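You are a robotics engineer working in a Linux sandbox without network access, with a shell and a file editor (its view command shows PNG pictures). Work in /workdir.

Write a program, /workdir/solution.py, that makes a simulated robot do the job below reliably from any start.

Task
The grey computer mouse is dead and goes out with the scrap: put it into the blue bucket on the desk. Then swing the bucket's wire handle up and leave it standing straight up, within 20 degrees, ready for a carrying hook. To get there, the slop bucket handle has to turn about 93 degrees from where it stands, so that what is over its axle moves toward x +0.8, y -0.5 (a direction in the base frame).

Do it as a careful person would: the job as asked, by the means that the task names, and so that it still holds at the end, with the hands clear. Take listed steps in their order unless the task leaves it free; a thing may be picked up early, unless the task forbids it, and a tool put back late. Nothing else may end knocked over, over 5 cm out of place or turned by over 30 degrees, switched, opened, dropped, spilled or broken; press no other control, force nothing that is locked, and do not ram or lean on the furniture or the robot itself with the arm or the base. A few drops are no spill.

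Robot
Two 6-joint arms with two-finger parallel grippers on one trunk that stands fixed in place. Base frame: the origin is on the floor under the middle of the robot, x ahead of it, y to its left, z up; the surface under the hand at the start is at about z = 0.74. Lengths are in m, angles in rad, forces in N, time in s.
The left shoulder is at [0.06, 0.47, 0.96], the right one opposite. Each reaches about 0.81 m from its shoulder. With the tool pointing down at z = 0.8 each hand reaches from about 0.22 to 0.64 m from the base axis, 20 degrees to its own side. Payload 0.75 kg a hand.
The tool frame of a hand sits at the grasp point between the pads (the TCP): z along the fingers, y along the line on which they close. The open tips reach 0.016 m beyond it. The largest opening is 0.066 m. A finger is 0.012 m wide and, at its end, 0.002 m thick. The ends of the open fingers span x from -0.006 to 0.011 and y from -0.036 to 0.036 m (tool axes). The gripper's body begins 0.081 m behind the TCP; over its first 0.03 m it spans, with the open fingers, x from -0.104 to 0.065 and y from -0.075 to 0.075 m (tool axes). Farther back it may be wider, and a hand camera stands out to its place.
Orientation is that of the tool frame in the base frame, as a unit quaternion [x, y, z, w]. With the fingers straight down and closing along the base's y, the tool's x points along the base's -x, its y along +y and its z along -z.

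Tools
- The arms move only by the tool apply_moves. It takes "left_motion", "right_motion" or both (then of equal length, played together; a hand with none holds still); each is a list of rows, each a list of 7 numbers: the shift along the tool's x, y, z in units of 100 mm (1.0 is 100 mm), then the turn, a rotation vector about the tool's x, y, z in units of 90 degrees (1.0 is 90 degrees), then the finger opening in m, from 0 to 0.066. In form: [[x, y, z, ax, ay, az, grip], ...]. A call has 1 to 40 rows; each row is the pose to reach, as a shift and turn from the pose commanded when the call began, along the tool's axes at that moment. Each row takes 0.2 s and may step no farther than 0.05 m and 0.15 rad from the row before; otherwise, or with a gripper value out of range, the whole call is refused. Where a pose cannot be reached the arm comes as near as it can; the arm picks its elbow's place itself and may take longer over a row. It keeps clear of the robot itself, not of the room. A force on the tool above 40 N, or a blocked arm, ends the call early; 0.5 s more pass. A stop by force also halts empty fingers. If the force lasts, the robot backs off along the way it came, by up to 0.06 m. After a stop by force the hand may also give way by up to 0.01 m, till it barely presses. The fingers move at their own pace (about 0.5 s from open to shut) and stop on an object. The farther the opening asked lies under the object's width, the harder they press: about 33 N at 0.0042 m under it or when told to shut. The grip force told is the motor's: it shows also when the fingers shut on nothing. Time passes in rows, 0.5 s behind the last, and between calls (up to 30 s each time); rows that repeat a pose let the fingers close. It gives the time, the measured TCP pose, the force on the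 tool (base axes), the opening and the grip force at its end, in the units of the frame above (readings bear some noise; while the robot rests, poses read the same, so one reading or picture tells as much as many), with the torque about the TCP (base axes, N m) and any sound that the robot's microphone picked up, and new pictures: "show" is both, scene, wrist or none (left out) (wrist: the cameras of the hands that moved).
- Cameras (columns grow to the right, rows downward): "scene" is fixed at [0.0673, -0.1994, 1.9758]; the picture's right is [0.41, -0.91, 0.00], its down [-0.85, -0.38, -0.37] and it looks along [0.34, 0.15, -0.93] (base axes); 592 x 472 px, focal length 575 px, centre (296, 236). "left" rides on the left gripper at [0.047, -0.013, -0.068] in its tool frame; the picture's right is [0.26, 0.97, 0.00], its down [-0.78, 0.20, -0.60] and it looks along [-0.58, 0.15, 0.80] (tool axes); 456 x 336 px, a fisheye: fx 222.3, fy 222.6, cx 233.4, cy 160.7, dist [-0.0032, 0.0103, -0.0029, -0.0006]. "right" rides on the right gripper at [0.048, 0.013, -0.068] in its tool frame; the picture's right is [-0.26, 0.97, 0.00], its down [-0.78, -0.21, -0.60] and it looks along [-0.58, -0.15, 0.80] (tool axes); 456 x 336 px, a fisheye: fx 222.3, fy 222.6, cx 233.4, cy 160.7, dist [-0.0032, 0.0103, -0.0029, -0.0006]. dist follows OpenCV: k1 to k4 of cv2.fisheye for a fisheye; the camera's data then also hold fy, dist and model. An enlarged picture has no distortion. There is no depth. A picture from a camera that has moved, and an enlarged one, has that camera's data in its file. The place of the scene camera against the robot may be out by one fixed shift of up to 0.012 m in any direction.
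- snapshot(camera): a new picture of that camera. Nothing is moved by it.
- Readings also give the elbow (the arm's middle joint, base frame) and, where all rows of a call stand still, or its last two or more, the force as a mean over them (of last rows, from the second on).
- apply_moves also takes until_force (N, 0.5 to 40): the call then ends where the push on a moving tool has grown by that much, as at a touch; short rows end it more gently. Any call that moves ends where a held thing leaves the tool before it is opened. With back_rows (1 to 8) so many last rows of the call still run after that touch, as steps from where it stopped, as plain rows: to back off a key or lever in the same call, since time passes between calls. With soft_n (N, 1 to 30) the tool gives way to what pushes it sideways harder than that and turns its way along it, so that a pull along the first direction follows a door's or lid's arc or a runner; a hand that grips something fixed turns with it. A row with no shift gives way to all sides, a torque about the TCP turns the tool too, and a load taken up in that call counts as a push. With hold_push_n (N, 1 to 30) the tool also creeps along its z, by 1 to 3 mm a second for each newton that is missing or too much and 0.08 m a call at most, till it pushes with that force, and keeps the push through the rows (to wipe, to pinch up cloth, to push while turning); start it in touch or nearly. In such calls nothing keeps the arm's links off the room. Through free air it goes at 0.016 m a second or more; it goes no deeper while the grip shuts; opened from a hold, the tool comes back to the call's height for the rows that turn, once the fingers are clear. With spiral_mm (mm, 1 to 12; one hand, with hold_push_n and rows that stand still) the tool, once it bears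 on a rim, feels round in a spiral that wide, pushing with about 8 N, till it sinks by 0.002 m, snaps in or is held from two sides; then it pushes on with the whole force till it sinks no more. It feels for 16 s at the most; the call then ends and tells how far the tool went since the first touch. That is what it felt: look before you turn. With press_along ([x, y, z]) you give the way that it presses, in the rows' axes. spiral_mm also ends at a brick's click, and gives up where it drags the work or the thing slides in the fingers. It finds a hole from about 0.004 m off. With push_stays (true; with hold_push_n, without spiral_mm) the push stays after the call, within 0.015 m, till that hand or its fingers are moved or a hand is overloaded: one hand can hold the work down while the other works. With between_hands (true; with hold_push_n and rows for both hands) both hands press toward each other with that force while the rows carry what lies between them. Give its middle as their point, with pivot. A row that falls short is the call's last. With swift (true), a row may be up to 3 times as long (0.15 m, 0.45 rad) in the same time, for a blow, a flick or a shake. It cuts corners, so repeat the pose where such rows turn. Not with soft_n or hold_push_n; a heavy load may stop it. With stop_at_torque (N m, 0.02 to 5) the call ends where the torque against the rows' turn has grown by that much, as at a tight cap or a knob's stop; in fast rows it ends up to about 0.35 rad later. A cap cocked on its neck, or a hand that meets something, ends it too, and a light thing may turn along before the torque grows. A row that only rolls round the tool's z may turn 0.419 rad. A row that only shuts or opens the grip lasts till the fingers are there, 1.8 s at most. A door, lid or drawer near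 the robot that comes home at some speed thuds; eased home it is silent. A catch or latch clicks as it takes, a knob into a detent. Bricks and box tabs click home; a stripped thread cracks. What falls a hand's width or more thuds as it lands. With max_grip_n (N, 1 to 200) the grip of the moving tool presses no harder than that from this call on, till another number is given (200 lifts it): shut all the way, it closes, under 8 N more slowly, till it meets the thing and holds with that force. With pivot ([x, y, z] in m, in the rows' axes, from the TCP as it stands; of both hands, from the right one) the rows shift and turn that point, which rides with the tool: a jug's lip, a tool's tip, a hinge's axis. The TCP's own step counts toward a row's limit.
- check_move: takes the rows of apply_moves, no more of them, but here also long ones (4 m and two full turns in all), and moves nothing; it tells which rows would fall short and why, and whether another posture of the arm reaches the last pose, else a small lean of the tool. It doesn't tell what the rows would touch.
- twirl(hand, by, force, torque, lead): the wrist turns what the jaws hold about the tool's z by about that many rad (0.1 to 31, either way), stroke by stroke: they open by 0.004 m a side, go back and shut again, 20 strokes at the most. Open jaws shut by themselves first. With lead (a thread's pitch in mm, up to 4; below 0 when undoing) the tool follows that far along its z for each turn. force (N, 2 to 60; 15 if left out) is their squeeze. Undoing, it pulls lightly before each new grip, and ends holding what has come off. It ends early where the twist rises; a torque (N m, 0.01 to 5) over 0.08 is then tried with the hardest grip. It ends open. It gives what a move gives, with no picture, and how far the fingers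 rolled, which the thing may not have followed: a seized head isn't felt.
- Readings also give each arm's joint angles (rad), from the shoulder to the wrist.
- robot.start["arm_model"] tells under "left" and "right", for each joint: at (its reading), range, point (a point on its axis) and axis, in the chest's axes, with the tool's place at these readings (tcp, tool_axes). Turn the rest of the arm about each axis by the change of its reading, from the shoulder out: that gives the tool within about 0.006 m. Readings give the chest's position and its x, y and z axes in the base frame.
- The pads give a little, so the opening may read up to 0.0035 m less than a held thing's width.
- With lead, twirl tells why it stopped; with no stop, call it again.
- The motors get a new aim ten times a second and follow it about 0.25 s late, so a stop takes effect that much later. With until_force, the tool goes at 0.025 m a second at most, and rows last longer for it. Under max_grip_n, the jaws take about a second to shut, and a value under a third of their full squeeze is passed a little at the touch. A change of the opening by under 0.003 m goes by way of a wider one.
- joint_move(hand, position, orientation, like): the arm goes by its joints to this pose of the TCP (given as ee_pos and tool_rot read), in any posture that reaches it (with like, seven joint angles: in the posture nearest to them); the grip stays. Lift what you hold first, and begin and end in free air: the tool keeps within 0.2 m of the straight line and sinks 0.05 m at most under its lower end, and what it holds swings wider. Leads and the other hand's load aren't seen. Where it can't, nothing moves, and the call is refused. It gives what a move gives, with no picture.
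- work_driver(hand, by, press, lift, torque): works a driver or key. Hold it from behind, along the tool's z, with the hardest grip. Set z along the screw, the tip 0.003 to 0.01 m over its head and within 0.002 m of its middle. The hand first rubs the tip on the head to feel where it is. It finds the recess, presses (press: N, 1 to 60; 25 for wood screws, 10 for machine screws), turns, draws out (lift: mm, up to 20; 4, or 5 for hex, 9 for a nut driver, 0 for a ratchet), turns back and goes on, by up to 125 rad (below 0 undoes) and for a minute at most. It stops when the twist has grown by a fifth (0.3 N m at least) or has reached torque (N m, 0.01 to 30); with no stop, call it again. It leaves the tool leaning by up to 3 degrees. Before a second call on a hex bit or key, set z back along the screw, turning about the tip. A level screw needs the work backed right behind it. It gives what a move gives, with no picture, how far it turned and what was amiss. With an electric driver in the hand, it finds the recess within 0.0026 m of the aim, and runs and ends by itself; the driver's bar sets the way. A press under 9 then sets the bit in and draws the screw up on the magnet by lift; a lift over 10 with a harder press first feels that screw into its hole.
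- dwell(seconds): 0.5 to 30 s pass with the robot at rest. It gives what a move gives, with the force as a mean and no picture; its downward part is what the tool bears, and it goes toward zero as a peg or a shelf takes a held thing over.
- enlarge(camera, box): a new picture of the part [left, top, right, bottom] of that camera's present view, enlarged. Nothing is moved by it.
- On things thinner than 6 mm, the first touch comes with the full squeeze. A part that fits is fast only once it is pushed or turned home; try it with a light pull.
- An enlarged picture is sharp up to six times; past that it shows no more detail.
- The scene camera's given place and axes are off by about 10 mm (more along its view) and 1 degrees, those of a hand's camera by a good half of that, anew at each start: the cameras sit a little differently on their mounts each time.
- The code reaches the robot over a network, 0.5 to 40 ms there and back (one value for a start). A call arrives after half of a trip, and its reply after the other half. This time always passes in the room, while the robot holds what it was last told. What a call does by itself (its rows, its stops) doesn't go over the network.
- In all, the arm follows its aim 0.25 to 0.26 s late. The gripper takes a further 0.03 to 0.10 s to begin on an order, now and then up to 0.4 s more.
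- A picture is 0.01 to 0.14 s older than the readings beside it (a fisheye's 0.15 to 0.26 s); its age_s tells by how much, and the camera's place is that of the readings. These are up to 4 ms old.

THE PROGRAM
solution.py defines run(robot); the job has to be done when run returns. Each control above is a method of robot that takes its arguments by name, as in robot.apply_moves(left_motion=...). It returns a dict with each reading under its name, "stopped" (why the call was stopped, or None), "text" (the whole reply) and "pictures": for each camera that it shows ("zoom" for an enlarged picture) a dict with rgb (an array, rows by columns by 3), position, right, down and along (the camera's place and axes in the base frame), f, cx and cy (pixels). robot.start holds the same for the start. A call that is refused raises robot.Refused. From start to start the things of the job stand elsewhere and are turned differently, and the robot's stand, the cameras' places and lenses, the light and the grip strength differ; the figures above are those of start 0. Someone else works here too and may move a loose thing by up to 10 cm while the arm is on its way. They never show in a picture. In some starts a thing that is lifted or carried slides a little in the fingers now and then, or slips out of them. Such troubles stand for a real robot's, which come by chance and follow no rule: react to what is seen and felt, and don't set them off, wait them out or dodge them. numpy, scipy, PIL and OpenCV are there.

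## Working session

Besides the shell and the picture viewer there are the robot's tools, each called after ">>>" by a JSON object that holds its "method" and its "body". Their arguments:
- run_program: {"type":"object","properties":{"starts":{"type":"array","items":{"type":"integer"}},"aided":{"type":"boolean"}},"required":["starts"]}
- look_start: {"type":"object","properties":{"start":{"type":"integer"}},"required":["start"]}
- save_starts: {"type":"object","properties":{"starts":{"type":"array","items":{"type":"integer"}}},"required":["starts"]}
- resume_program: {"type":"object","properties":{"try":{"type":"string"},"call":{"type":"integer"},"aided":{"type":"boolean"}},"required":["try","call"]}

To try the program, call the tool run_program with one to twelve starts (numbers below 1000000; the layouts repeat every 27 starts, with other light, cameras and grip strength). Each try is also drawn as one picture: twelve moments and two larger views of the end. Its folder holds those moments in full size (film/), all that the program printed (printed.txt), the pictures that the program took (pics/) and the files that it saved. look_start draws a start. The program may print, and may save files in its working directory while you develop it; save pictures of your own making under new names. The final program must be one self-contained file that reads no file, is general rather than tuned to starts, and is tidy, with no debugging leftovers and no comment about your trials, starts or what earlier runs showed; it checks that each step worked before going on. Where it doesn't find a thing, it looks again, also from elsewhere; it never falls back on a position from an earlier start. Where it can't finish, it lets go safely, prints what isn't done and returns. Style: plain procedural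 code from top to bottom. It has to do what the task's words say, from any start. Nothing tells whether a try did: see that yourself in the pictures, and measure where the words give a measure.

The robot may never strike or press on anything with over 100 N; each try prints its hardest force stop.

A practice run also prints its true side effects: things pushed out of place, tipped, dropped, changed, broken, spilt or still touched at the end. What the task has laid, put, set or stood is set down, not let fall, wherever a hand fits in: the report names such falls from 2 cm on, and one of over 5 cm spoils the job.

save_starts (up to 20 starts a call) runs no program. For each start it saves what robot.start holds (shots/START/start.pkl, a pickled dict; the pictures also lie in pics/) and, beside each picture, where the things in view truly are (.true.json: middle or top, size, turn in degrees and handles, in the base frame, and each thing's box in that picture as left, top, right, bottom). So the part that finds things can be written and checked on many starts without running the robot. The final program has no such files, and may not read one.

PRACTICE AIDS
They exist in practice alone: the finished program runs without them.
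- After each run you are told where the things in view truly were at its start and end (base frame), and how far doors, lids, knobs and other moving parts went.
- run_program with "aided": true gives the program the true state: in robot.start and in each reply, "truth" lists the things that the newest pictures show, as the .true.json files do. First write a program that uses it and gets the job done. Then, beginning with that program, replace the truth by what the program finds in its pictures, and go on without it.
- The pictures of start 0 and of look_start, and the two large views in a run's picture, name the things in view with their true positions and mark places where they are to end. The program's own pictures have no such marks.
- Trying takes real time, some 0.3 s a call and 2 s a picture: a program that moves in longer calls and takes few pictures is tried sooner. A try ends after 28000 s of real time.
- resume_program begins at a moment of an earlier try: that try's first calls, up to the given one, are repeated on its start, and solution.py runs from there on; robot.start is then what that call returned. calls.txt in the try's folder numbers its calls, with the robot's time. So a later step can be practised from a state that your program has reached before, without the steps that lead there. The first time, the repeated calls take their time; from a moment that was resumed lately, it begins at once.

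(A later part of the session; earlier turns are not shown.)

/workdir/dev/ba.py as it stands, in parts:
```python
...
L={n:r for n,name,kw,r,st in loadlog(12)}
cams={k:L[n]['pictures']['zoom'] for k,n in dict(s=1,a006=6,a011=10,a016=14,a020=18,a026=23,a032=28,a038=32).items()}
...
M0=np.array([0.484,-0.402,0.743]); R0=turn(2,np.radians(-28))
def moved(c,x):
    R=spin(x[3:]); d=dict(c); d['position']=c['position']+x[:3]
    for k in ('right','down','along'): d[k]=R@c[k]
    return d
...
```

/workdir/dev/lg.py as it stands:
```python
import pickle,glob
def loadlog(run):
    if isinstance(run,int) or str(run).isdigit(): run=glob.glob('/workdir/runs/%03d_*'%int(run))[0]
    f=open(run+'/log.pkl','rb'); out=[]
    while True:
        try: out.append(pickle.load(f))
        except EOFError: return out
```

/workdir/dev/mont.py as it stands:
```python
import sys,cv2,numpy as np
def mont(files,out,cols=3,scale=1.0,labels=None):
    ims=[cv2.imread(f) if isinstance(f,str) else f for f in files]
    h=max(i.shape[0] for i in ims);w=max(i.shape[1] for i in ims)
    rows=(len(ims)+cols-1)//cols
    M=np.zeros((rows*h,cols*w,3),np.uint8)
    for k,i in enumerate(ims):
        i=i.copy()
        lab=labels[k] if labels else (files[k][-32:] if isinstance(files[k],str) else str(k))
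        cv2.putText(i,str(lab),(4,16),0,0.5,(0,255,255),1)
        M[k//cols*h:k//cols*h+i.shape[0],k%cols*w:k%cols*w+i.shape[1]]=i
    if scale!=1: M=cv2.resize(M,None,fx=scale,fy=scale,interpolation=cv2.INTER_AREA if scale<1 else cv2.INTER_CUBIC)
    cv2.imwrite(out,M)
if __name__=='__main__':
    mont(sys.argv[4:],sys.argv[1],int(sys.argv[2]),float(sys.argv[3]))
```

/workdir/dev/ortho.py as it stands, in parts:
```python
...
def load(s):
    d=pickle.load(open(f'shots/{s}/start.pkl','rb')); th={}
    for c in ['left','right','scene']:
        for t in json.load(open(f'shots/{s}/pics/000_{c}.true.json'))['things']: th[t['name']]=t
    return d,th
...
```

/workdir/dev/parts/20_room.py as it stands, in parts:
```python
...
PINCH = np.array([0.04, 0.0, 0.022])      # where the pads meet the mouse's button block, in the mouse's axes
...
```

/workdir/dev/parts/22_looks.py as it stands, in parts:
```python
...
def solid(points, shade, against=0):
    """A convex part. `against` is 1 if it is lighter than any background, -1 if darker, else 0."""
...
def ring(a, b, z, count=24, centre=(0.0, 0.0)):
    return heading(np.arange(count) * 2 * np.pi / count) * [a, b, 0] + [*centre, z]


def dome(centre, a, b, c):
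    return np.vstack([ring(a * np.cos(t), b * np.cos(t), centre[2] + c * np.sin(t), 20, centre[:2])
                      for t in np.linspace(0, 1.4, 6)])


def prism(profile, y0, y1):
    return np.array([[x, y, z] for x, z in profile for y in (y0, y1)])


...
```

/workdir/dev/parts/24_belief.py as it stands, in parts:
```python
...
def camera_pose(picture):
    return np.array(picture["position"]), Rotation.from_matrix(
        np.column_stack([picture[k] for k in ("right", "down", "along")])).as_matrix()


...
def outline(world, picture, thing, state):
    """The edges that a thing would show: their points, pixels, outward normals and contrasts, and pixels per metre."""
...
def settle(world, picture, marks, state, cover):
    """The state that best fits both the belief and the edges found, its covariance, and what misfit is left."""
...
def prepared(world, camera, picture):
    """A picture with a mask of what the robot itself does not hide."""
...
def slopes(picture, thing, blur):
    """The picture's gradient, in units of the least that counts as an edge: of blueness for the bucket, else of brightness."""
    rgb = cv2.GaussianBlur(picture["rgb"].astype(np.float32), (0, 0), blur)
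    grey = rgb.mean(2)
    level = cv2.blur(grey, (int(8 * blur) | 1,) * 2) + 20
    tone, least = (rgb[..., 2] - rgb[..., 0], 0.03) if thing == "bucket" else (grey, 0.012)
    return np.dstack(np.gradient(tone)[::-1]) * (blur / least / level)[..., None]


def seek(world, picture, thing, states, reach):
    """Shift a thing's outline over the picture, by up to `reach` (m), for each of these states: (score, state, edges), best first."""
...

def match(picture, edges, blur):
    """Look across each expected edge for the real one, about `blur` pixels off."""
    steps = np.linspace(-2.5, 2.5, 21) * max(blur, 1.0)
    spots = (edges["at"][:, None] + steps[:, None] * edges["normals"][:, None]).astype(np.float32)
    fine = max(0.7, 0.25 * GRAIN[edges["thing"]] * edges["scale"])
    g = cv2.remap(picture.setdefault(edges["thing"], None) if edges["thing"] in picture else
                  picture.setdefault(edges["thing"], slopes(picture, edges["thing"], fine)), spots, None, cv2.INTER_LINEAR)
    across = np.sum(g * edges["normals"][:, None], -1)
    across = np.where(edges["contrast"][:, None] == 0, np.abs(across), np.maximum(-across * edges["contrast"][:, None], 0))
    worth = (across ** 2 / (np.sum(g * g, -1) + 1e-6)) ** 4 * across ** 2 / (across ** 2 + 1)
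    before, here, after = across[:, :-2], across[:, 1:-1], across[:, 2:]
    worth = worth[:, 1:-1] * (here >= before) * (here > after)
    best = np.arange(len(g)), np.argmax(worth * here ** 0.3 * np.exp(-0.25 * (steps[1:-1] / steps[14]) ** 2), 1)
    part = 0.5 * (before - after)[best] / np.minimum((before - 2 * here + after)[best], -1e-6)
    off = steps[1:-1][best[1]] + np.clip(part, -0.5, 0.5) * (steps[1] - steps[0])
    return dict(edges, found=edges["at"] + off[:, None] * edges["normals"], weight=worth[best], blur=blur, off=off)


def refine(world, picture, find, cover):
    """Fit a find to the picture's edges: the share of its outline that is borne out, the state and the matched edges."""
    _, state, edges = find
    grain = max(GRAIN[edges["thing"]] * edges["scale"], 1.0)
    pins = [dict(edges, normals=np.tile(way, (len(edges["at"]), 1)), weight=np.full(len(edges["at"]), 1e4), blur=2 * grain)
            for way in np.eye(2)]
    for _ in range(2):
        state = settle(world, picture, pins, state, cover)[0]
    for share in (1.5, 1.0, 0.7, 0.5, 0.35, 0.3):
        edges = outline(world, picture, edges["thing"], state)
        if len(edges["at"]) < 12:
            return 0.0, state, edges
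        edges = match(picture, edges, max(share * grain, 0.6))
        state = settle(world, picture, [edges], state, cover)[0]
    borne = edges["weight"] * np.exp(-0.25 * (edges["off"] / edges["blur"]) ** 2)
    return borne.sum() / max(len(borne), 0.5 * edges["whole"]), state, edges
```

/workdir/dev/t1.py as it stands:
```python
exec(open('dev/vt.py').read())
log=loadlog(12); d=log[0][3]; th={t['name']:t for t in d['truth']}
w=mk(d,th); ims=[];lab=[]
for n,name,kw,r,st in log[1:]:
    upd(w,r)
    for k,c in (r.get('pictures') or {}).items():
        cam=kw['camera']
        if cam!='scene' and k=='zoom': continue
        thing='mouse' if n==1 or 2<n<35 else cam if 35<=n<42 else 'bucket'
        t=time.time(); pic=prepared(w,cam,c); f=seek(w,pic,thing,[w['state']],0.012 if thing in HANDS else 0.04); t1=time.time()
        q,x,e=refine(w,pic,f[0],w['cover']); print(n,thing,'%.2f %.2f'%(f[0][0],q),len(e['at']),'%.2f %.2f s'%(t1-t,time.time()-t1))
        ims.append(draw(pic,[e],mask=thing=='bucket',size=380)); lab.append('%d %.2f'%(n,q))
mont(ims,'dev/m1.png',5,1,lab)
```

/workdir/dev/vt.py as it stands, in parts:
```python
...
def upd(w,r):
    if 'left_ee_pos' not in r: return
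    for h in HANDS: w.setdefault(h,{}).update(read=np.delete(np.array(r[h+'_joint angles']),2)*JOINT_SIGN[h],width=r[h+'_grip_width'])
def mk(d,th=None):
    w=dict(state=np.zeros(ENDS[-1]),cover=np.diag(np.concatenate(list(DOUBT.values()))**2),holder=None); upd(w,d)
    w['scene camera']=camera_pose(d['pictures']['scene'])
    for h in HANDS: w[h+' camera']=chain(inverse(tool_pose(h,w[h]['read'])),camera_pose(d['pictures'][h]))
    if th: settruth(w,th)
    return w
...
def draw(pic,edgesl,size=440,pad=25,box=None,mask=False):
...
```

View /workdir/dev/m1.png

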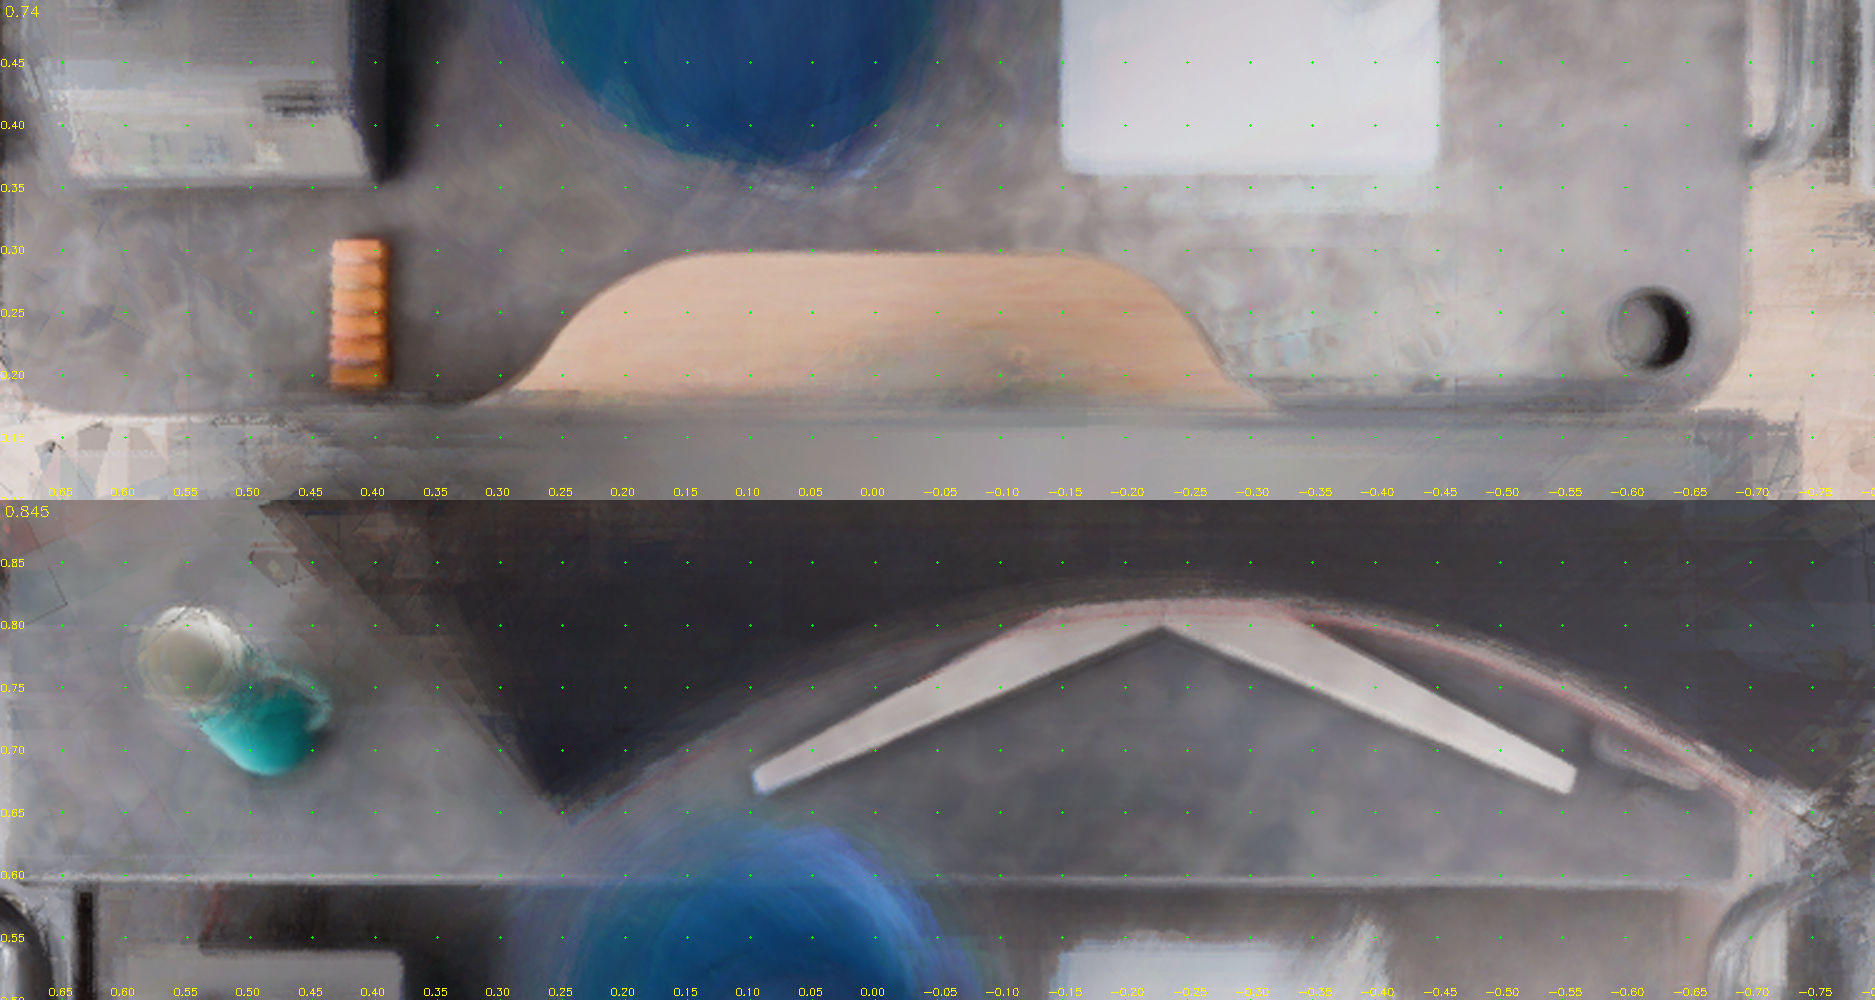

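```bash
cd /workdir && python3 - <<'E'
p='/workdir/dev/parts/24_belief.py'; s=open(p).read()
s=s.replace("* (blur / least / level)[..., None]","* (float(blur) / least / level)[..., None]")
s=s.replace('''def match(picture, edges, blur):''','''def match(gradient, edges, blur):''')
s=s.replace('''    fine = max(0.7, 0.25 * GRAIN[edges["thing"]] * edges["scale"])
    g = cv2.remap(picture.setdefault(edges["thing"], None) if edges["thing"] in picture else
                  picture.setdefault(edges["thing"], slopes(picture, edges["thing"], fine)), spots, None, cv2.INTER_LINEAR)
''','''    g = cv2.remap(gradient, spots, None, cv2.INTER_LINEAR)
''')
s=s.replace('''    pins = [dict''','''    gradient = slopes(picture, edges["thing"], max(0.7, 0.25 * grain))
    pins = [dict''').replace("match(picture, edges, max","match(gradient, edges, max")
open(p,'w').write(s)
E
python3 dev/t1.py
```

```text
1 mouse 0.58 0.55 210 0.03 0.05 s
2 bucket 0.67 0.61 115 0.02 0.03 s
5 mouse 0.46 0.52 204 0.02 0.05 s
9 mouse 0.46 0.60 186 0.02 0.04 s
13 mouse 0.47 0.48 162 0.02 0.04 s
17 mouse 0.41 0.39 181 0.02 0.04 s
22 mouse 0.42 0.54 209 0.01 0.04 s
27 mouse 0.45 0.43 209 0.02 0.04 s
31 mouse 0.45 0.48 194 0.01 0.04 s
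35 right 0.45 0.77 174 0.01 0.03 s
39 right 0.48 0.67 174 0.01 0.03 s
45 bucket 0.57 0.63 116 0.01 0.02 s
49 bucket 0.55 0.67 118 0.01 0.02 s
53 bucket 0.46 0.59 85 0.01 0.02 s
58 bucket 0.59 0.75 146 0.01 0.03 s
62 bucket 0.49 0.72 71 0.01 0.02 s
66 bucket 0.53 0.68 139 0.01 0.03 s
70 bucket 0.52 0.75 119 0.01 0.03 s
```

View /workdir/dev/m1.png

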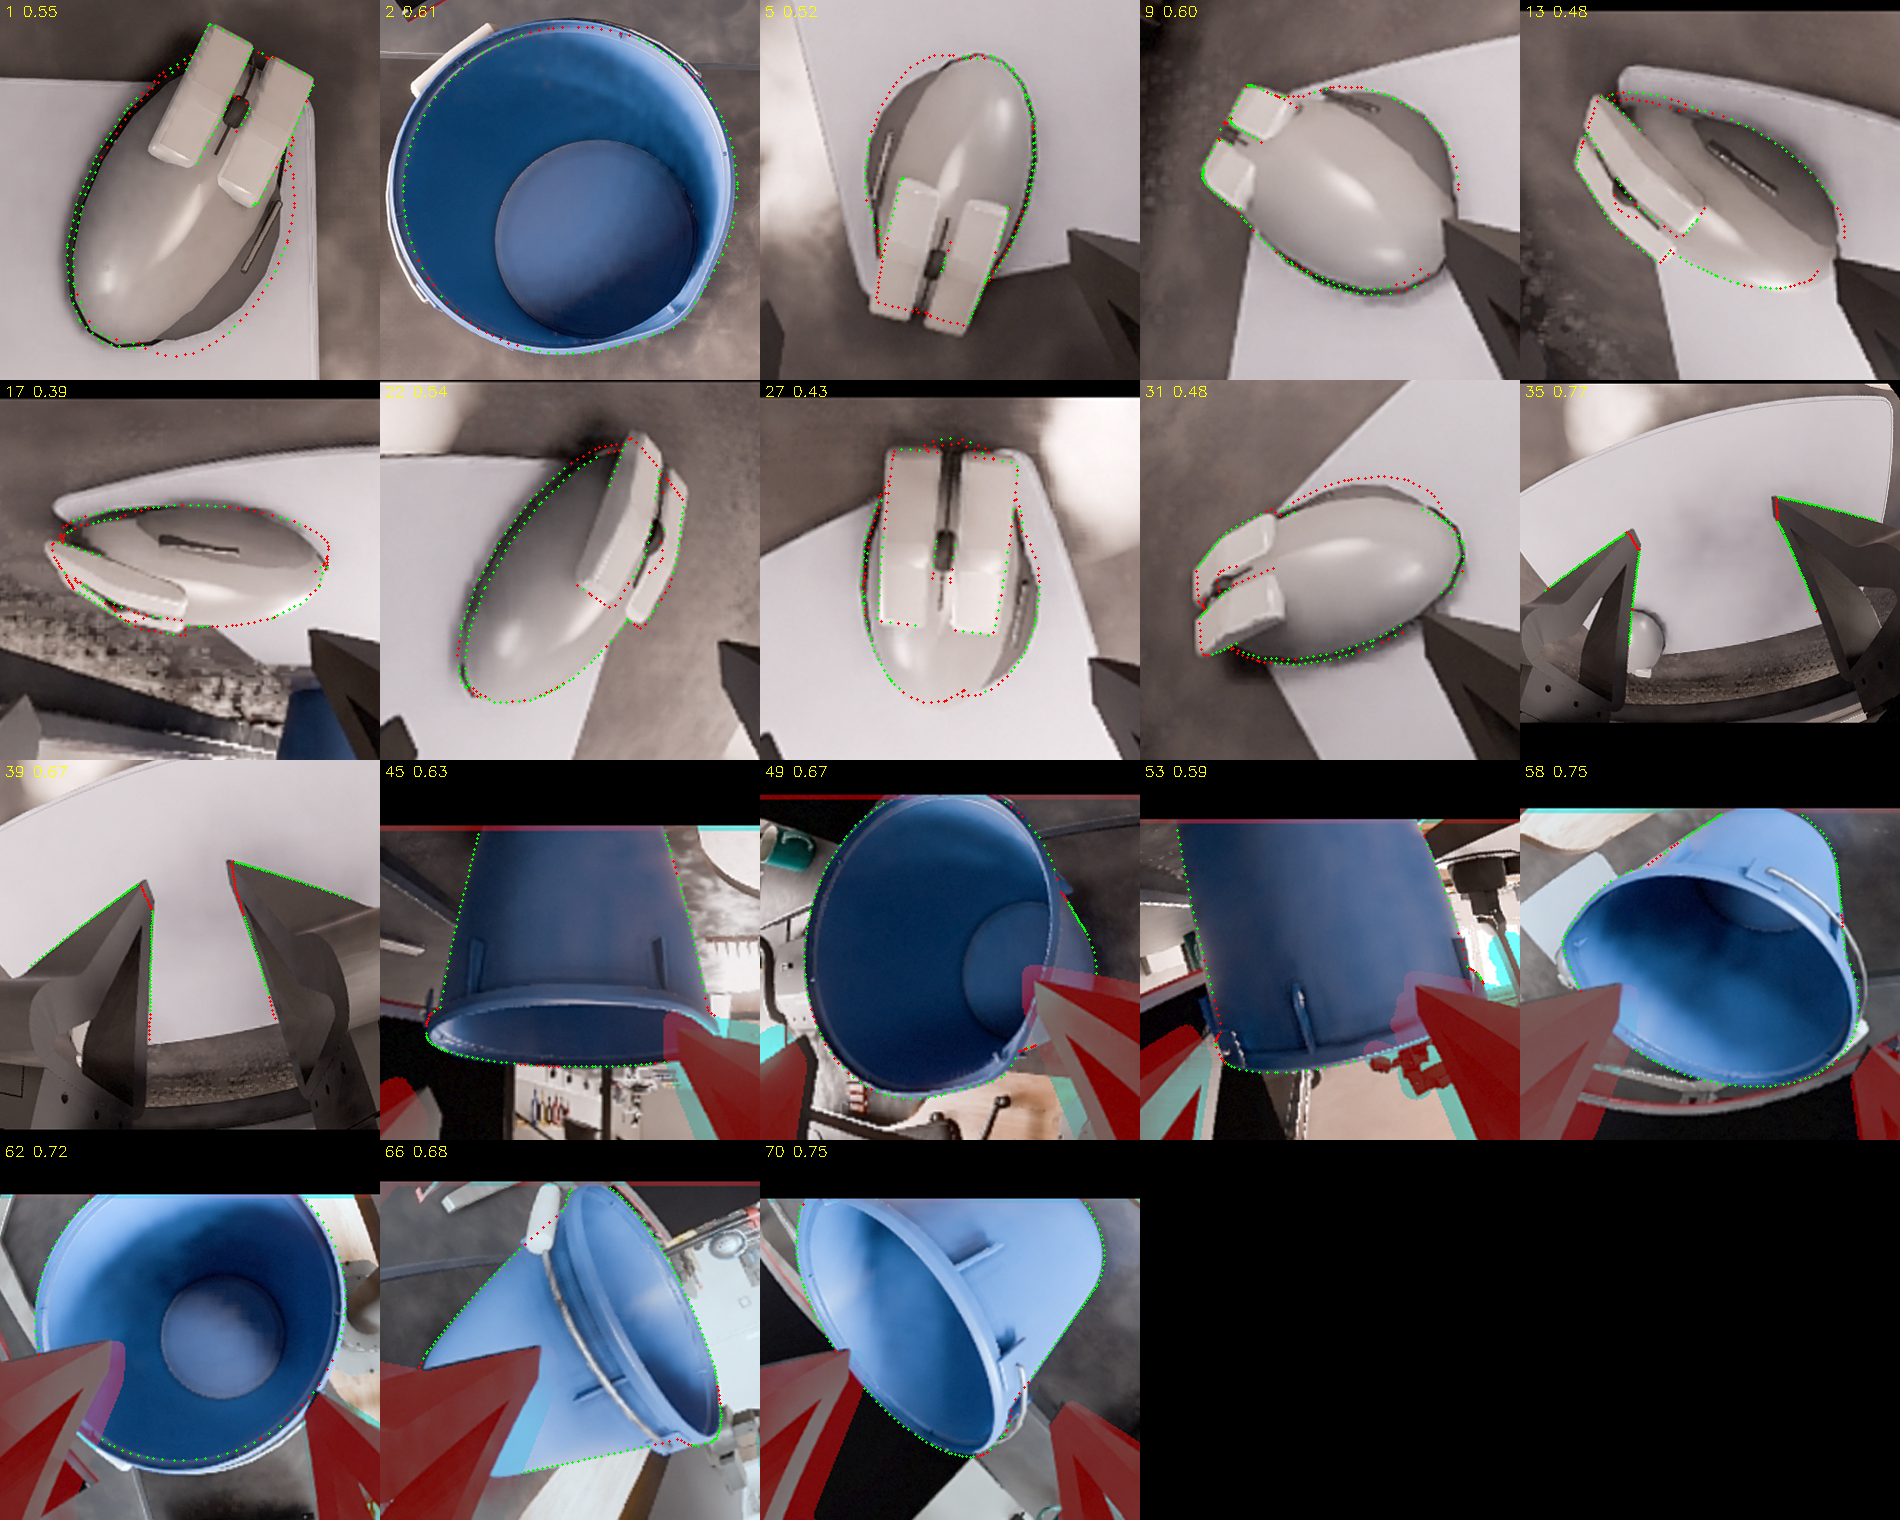

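```bash
cd /workdir && cat > dev/tune_mouse.py <<'E'
import sys; sys.path.insert(0,'dev')
from scipy.optimize import least_squares
__name__='x'; exec(open('dev/ba.py').read()); CC=s.x[3*len(pts):].reshape(-1,6)
cc={k:moved(cams[k],c) for k,c in zip(ck,CC)}; cc['a011']=cams['a011']; cc['a038']=cams['a038']
exec(open('dev/vt.py').read())
d=L[0]; th={t['name']:t for t in d['truth']}
names='ba bb bh da db dc dz dx tx ty ta tb tc tz b0 b1 p0x p0z p1x p1z p2x p2z p3x p3z p4x p4z p5x p5z p6x p6z wr wx wz wy'.split()
v=np.array([.0605,.0325,.003,.059,.031,.0325,.0032,0,-.011,-.016,.04,.024,.02,.0032,.004,.0205,.0005,.028,.0005,.037,.0215,.0355,.029,.0327,.0555,.018,.058,.0135,.054,.012,.007,.0255,.030,.003])
def build(v):
    g=dict(zip(names,v)); B=v[16:30].reshape(-1,2)
    return [solid(np.vstack([ring(g['ba'],g['bb'],z,20) for z in (0.0,g['bh'])]),0,-1),solid(dome((g['dx'],0,g['dz']),g['da'],g['db'],g['dc']),2),
      solid(dome((g['tx'],g['ty'],g['tz']),g['ta'],g['tb'],g['tc']),1),solid(prism(B,g['b0'],g['b1']),3),solid(prism(B,-g['b0'],-g['b1']),3),
      solid(prism(ring(g['wr'],g['wr'],0,10,(g['wx'],g['wz']))[:,:2],-g['wy'],g['wy']),0,-1)]
GRAIN['mouse']=0.001
V=[]
for k,c in cc.items():
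    w=mk(d,th); w['state'][SLOT['mouse']][:3]=M0+R0@(PINCH+[0,0.005,0]); w['scene camera']=camera_pose(c); w['state'][SLOT['bucket']]=9
    pic=dict(c,camera='scene',clear=np.ones(c['rgb'].shape[:2],bool)); V.append([w,pic,slopes(pic,'mouse',1.0),w['state'].copy()])
def score(v,sig):
    global MOUSE_PARTS
    MOUSE_PARTS=build(v); a=b=0
    for w,pic,g,x in V:
        e=outline(w,pic,'mouse',x); e=match(g,e,sig*e['scale']); a+=(e['weight']*np.exp(-0.5*(e['off']/e['blur'])**2)).sum(); b+=len(e['off'])
    return (a-0.35*b)/3000
score(v,0.001)
for r in V[6:]:
    GRAIN['mouse']=0.002; r[3]=refine(r[0],r[1],seek(r[0],r[1],'mouse',[r[3]],0.03)[0],r[0]['cover'])[1]; GRAIN['mouse']=0.001
for it,(sig,step) in enumerate([(.002,.002),(.002,.001),(.0015,.001),(.001,.001),(.001,.0005),(.0007,.0005),(.0007,.0005),(.0005,.0003),(.0005,.0003)]):
    best=score(v,sig)
    for i in range(len(v)):
        for sg in (1,-1):
            for rep in range(3):
                u=v.copy(); u[i]+=sg*step; sc=score(u,sig)
                if sc>best+0.0006: v,best=u,sc
                else: break
    score(v,sig)
    if it>0:
      for r in V:
        for _ in range(3):
            e=outline(r[0],r[1],'mouse',r[3]); r[3]=settle(r[0],r[1],[match(r[2],e,sig*e['scale'])],r[3],r[0]['cover'])[0]
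    print(it,round(best,3),flush=True)
print(dict(zip(names,v.round(4).tolist())))
mont([draw(pic,[match(g,outline(w,pic,'mouse',x),1.0)],pad=10) for w,pic,g,x in V],'dev/m1.png',4,1)
E
time python3 dev/tune_mouse.py
```

```text
0 0.388
1 0.41
2 0.434
3 0.383
4 0.387
5 0.318
6 0.32
7 0.252
8 0.259
{'ba': 0.062, 'bb': 0.0325, 'bh': 0.003, 'da': 0.058, 'db': 0.0297, 'dc': 0.0335, 'dz': 0.0042, 'dx': -0.0033, 'tx': -0.012, 'ty': -0.016, 'ta': 0.0365, 'tb': 0.024, 'tc': 0.0198, 'tz': 0.0022, 'b0': 0.0037, 'b1': 0.0205, 'p0x': -0.0011, 'p0z': 0.0317, 'p1x': -0.0015, 'p1z': 0.0371, 'p2x': 0.0195, 'p2z': 0.035, 'p3x': 0.029, 'p3z': 0.0327, 'p4x': 0.0565, 'p4z': 0.018, 'p5x': 0.057, 'p5z': 0.0135, 'p6x': 0.055, 'p6z': 0.014, 'wr': 0.006, 'wx': 0.0265, 'wz': 0.03, 'wy': 0.003}
real	0m33.167s
user	0m37.752s
sys	0m0.274s
```

View /workdir/dev/m1.png

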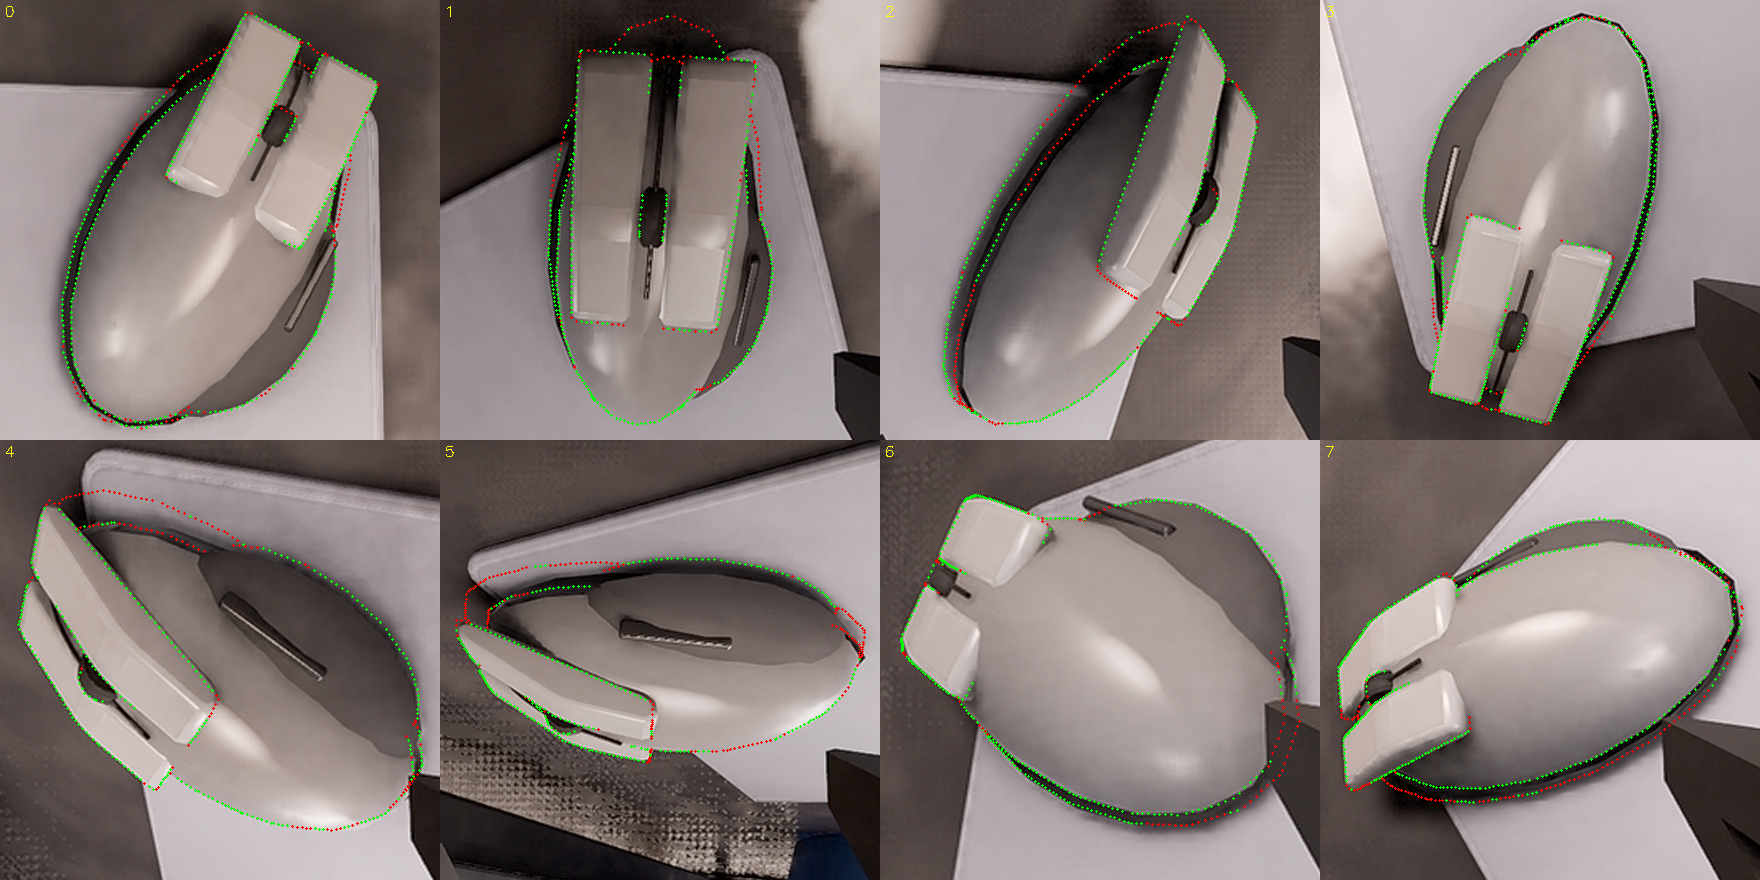

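```bash
cd /workdir && python3 - <<'E'
p='dev/tune_mouse.py'; s=open(p).read()
s=s.replace("names='ba bb bh","names='egg bz bh").replace("v=np.array([.0605,.0325,.003,.059,.031,.0325,.0032,0,-.011,-.016,.04,.024,.02,.0032,.004,.0205,.0005,.028,.0005,.037,","v=np.array([.004,.001,.004,.057,.030,.0335,.0042,-.003,-.012,-.016,.0365,.024,.02,.0025,.004,.0205,-.001,.030,-.0005,.037,")
s=s.replace("""return [solid(np.vstack([ring(g['ba'],g['bb'],z,20) for z in (0.0,g['bh'])]),0,-1),solid(dome((g['dx'],0,g['dz']),g['da'],g['db'],g['dc']),2),""",
"""egg=lambda P: P*(1-np.outer(P[:,0],[0,g['egg']*300,0]))
    return [solid(egg(np.vstack([ring(g['da']+0.0012,g['db']+0.0013,z,20,(g['dx'],0)) for z in (0.001,g['dz']-0.0002)])),0,-1),solid(egg(dome((g['dx'],0,g['dz']),g['da'],g['db'],g['dc'])),2),""")
open(p,'w').write(s)
E
python3 dev/tune_mouse.py | tail -2
cat > dev/tune_finger.py <<'E'
exec(open('dev/vt.py').read())
def build(v): return np.array([[v[0],v[1],v[2]],[v[0],v[1]+v[3],v[2]],[v[4],v[1],v[5]],[v[4],v[1]+v[3],v[5]],[v[6],v[9],-.03],[v[6],v[7],-.03],[v[8],v[9],-.03],[v[8],v[7],-.03]])
v=np.array([.0065,0.0005,.0145,.0012,-.006,.016,.0173,.018,-.018,.002])
FINGER_TIP=build(v)
V=[]
log=loadlog(12); 
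for n in (35,39):
    w=mk(log[0][3]); upd(w,log[n-1][3]); V+=[[w,prepared(w,'right',log[n][3]['pictures']['right']),'right',10]]
for s in range(40):
    d,th=load(s)
    for h in HANDS: w=mk(d,th); V.append([w,prepared(w,h,d['pictures'][h]),h,1])
for r in V: r+=[slopes(r[1],r[2],0.8),None]
def score(v,sig):
    global FINGER_TIP
    FINGER_TIP=build(v); a=0
    for w,pic,h,k,g,x in U:
        e=match(g,outline(w,pic,h,x),sig); a+=k*(e['weight']*np.exp(-0.5*(e['off']/e['blur'])**2)*np.where(e['points'][:,2]>0.012,3,1)).mean()
    return a
for it,(sig,step) in enumerate([(2,.001),(1.5,.001),(1.5,.0005),(1,.0005),(1,.0005),(1,.0003),(1,.0003),(0.7,.0002),(0.7,.0002)]):
    FINGER_TIP=build(v); Q=[]
    for r in V:
        w,pic,h=r[:3]; st=[]
        for dz in (-.008,-.004,0,.004,.008): x=w['state'].copy(); x[SLOT[h+' camera']][2]=dz; st.append(x)
        q,r[5],e=max([refine(w,pic,f,w['cover']) for f in seek(w,pic,h,st,0.012)[:2]],key=lambda a:a[0]); Q.append(q)
    Q=np.array(Q); U=[r for r,q in zip(V,Q) if q>=np.median(Q)]
    X=np.array([r[5][SLOT[r[2]+' camera']] for r in V]); T=np.array([r[0][r[2]+' camera'][1]@x[:3] for r,x in zip(V,X)]); ok=Q>np.percentile(Q,15)
    m=T[ok].mean(0); print(it,np.percentile(Q,[0,5,25,50,100]),'mean',m,'sd',X[ok].std(0),X[ok].mean(0)[3:],v)
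    best=score(v,sig)
    for i in range(len(v)):
        for sg in (1,-1):
            for rep in range(3):
                u=v.copy(); u[i]+=sg*step; sc=score(u,sig)
                if sc>best: v,best=u,sc
                else: break
print(v)
o=np.argsort(Q); FINGER_TIP=build(v)
mont([draw(V[i][1],[match(V[i][4],outline(V[i][0],V[i][1],V[i][2],V[i][5]),0.8)],pad=10) for i in [0,1]+list(o[:6])],'dev/m2.png',4,1)
E
time python3 dev/tune_finger.py
```

```text
8 0.272
{'egg': 0.001, 'bz': 0.001, 'bh': 0.004, 'da': 0.057, 'db': 0.03, 'dc': 0.0305, 'dz': 0.0062, 'dx': -0.003, 'tx': -0.0117, 'ty': -0.0153, 'ta': 0.037, 'tb': 0.024, 'tc': 0.0215, 'tz': 0.0025, 'b0': 0.0035, 'b1': 0.0205, 'p0x': 0.0025, 'p0z': 0.0305, 'p1x': -0.0015, 'p1z': 0.036, 'p2x': 0.02, 'p2z': 0.0347, 'p3x': 0.028, 'p3z': 0.0327, 'p4x': 0.0555, 'p4z': 0.019, 'p5x': 0.057, 'p5z': 0.0158, 'p6x': 0.0535, 'p6z': 0.0145, 'wr': 0.006, 'wx': 0.0265, 'wz': 0.0295, 'wy': 0.0033}
0 [0.3818 0.4457 0.5014 0.547  0.7442] mean [-0.0017 -0.001   0.0035] sd [0.004  0.0037 0.0049 0.0036 0.003  0.0065] [-0.0035  0.0001 -0.0017] [ 0.0065  0.0005  0.0145  0.0012 -0.006   0.016   0.0173  0.018  -0.018   0.002 ]
1 [0.4392 0.4885 0.5841 0.6244 0.8626] mean [-0.0015 -0.0006  0.0031] sd [0.0035 0.0036 0.005  0.0038 0.0046 0.0073] [-0.0056  0.     -0.0023] [ 0.0065 -0.0005  0.0165  0.0002 -0.005   0.019   0.0173  0.018  -0.017   0.002 ]
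2 [0.3856 0.5175 0.5861 0.6231 0.8768] mean [-0.0014 -0.0006  0.0027] sd [0.0035 0.0034 0.0051 0.0041 0.004  0.0073] [-0.0065 -0.0003 -0.003 ] [ 0.0065 -0.0005  0.0165  0.0002 -0.005   0.02    0.0173  0.018  -0.016   0.002 ]
3 [0.3882 0.5106 0.5946 0.6296 0.8735] mean [-0.0013 -0.0006  0.0028] sd [0.0034 0.0034 0.0052 0.0045 0.004  0.0071] [-0.0056 -0.0003 -0.0027] [ 0.0065 -0.0005  0.0165  0.0007 -0.005   0.02    0.0173  0.018  -0.016   0.002 ]
4 [0.3882 0.5106 0.5946 0.6296 0.8735] mean [-0.0013 -0.0006  0.0028] sd [0.0034 0.0034 0.0052 0.0045 0.004  0.0071] [-0.0056 -0.0003 -0.0027] [ 0.0065 -0.0005  0.0165  0.0007 -0.005   0.02    0.0173  0.018  -0.016   0.002 ]
5 [0.3882 0.5106 0.5946 0.6296 0.8735] mean [-0.0013 -0.0006  0.0028] sd [0.0034 0.0034 0.0052 0.0045 0.004  0.0071] [-0.0056 -0.0003 -0.0027] [ 0.0065 -0.0005  0.0165  0.0007 -0.005   0.02    0.0173  0.018  -0.016   0.002 ]
6 [0.3973 0.5324 0.5971 0.6436 0.8924] mean [-0.0015 -0.0006  0.0028] sd [0.0035 0.0033 0.0051 0.0045 0.0042 0.0073] [-0.0044 -0.0003 -0.0031] [ 0.0065 -0.0005  0.0168  0.0007 -0.0047  0.02    0.0173  0.018  -0.016   0.002 ]
7 [0.3973 0.5324 0.5971 0.6436 0.8924] mean [-0.0015 -0.0006  0.0028] sd [0.0035 0.0033 0.0051 0.0045 0.0042 0.0073] [-0.0044 -0.0003 -0.0031] [ 0.0065 -0.0005  0.0168  0.0007 -0.0047  0.02    0.0173  0.018  -0.016   0.002 ]
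8 [0.4009 0.5398 0.6063 0.6546 0.903 ] mean [-0.0015 -0.0004  0.0032] sd [0.0034 0.0032 0.0052 0.0045 0.0047 0.0073] [-0.0041  0.0001 -0.0025] [ 0.0065 -0.0005  0.017   0.0005 -0.0045  0.02    0.0173  0.018  -0.0162  0.002 ]
[ 0.0065 -0.0005  0.017   0.0005 -0.0043  0.02    0.0173  0.018  -0.0162  0.002 ]
real	1m38.337s
user	3m0.269s
sys	0m0.444s
```

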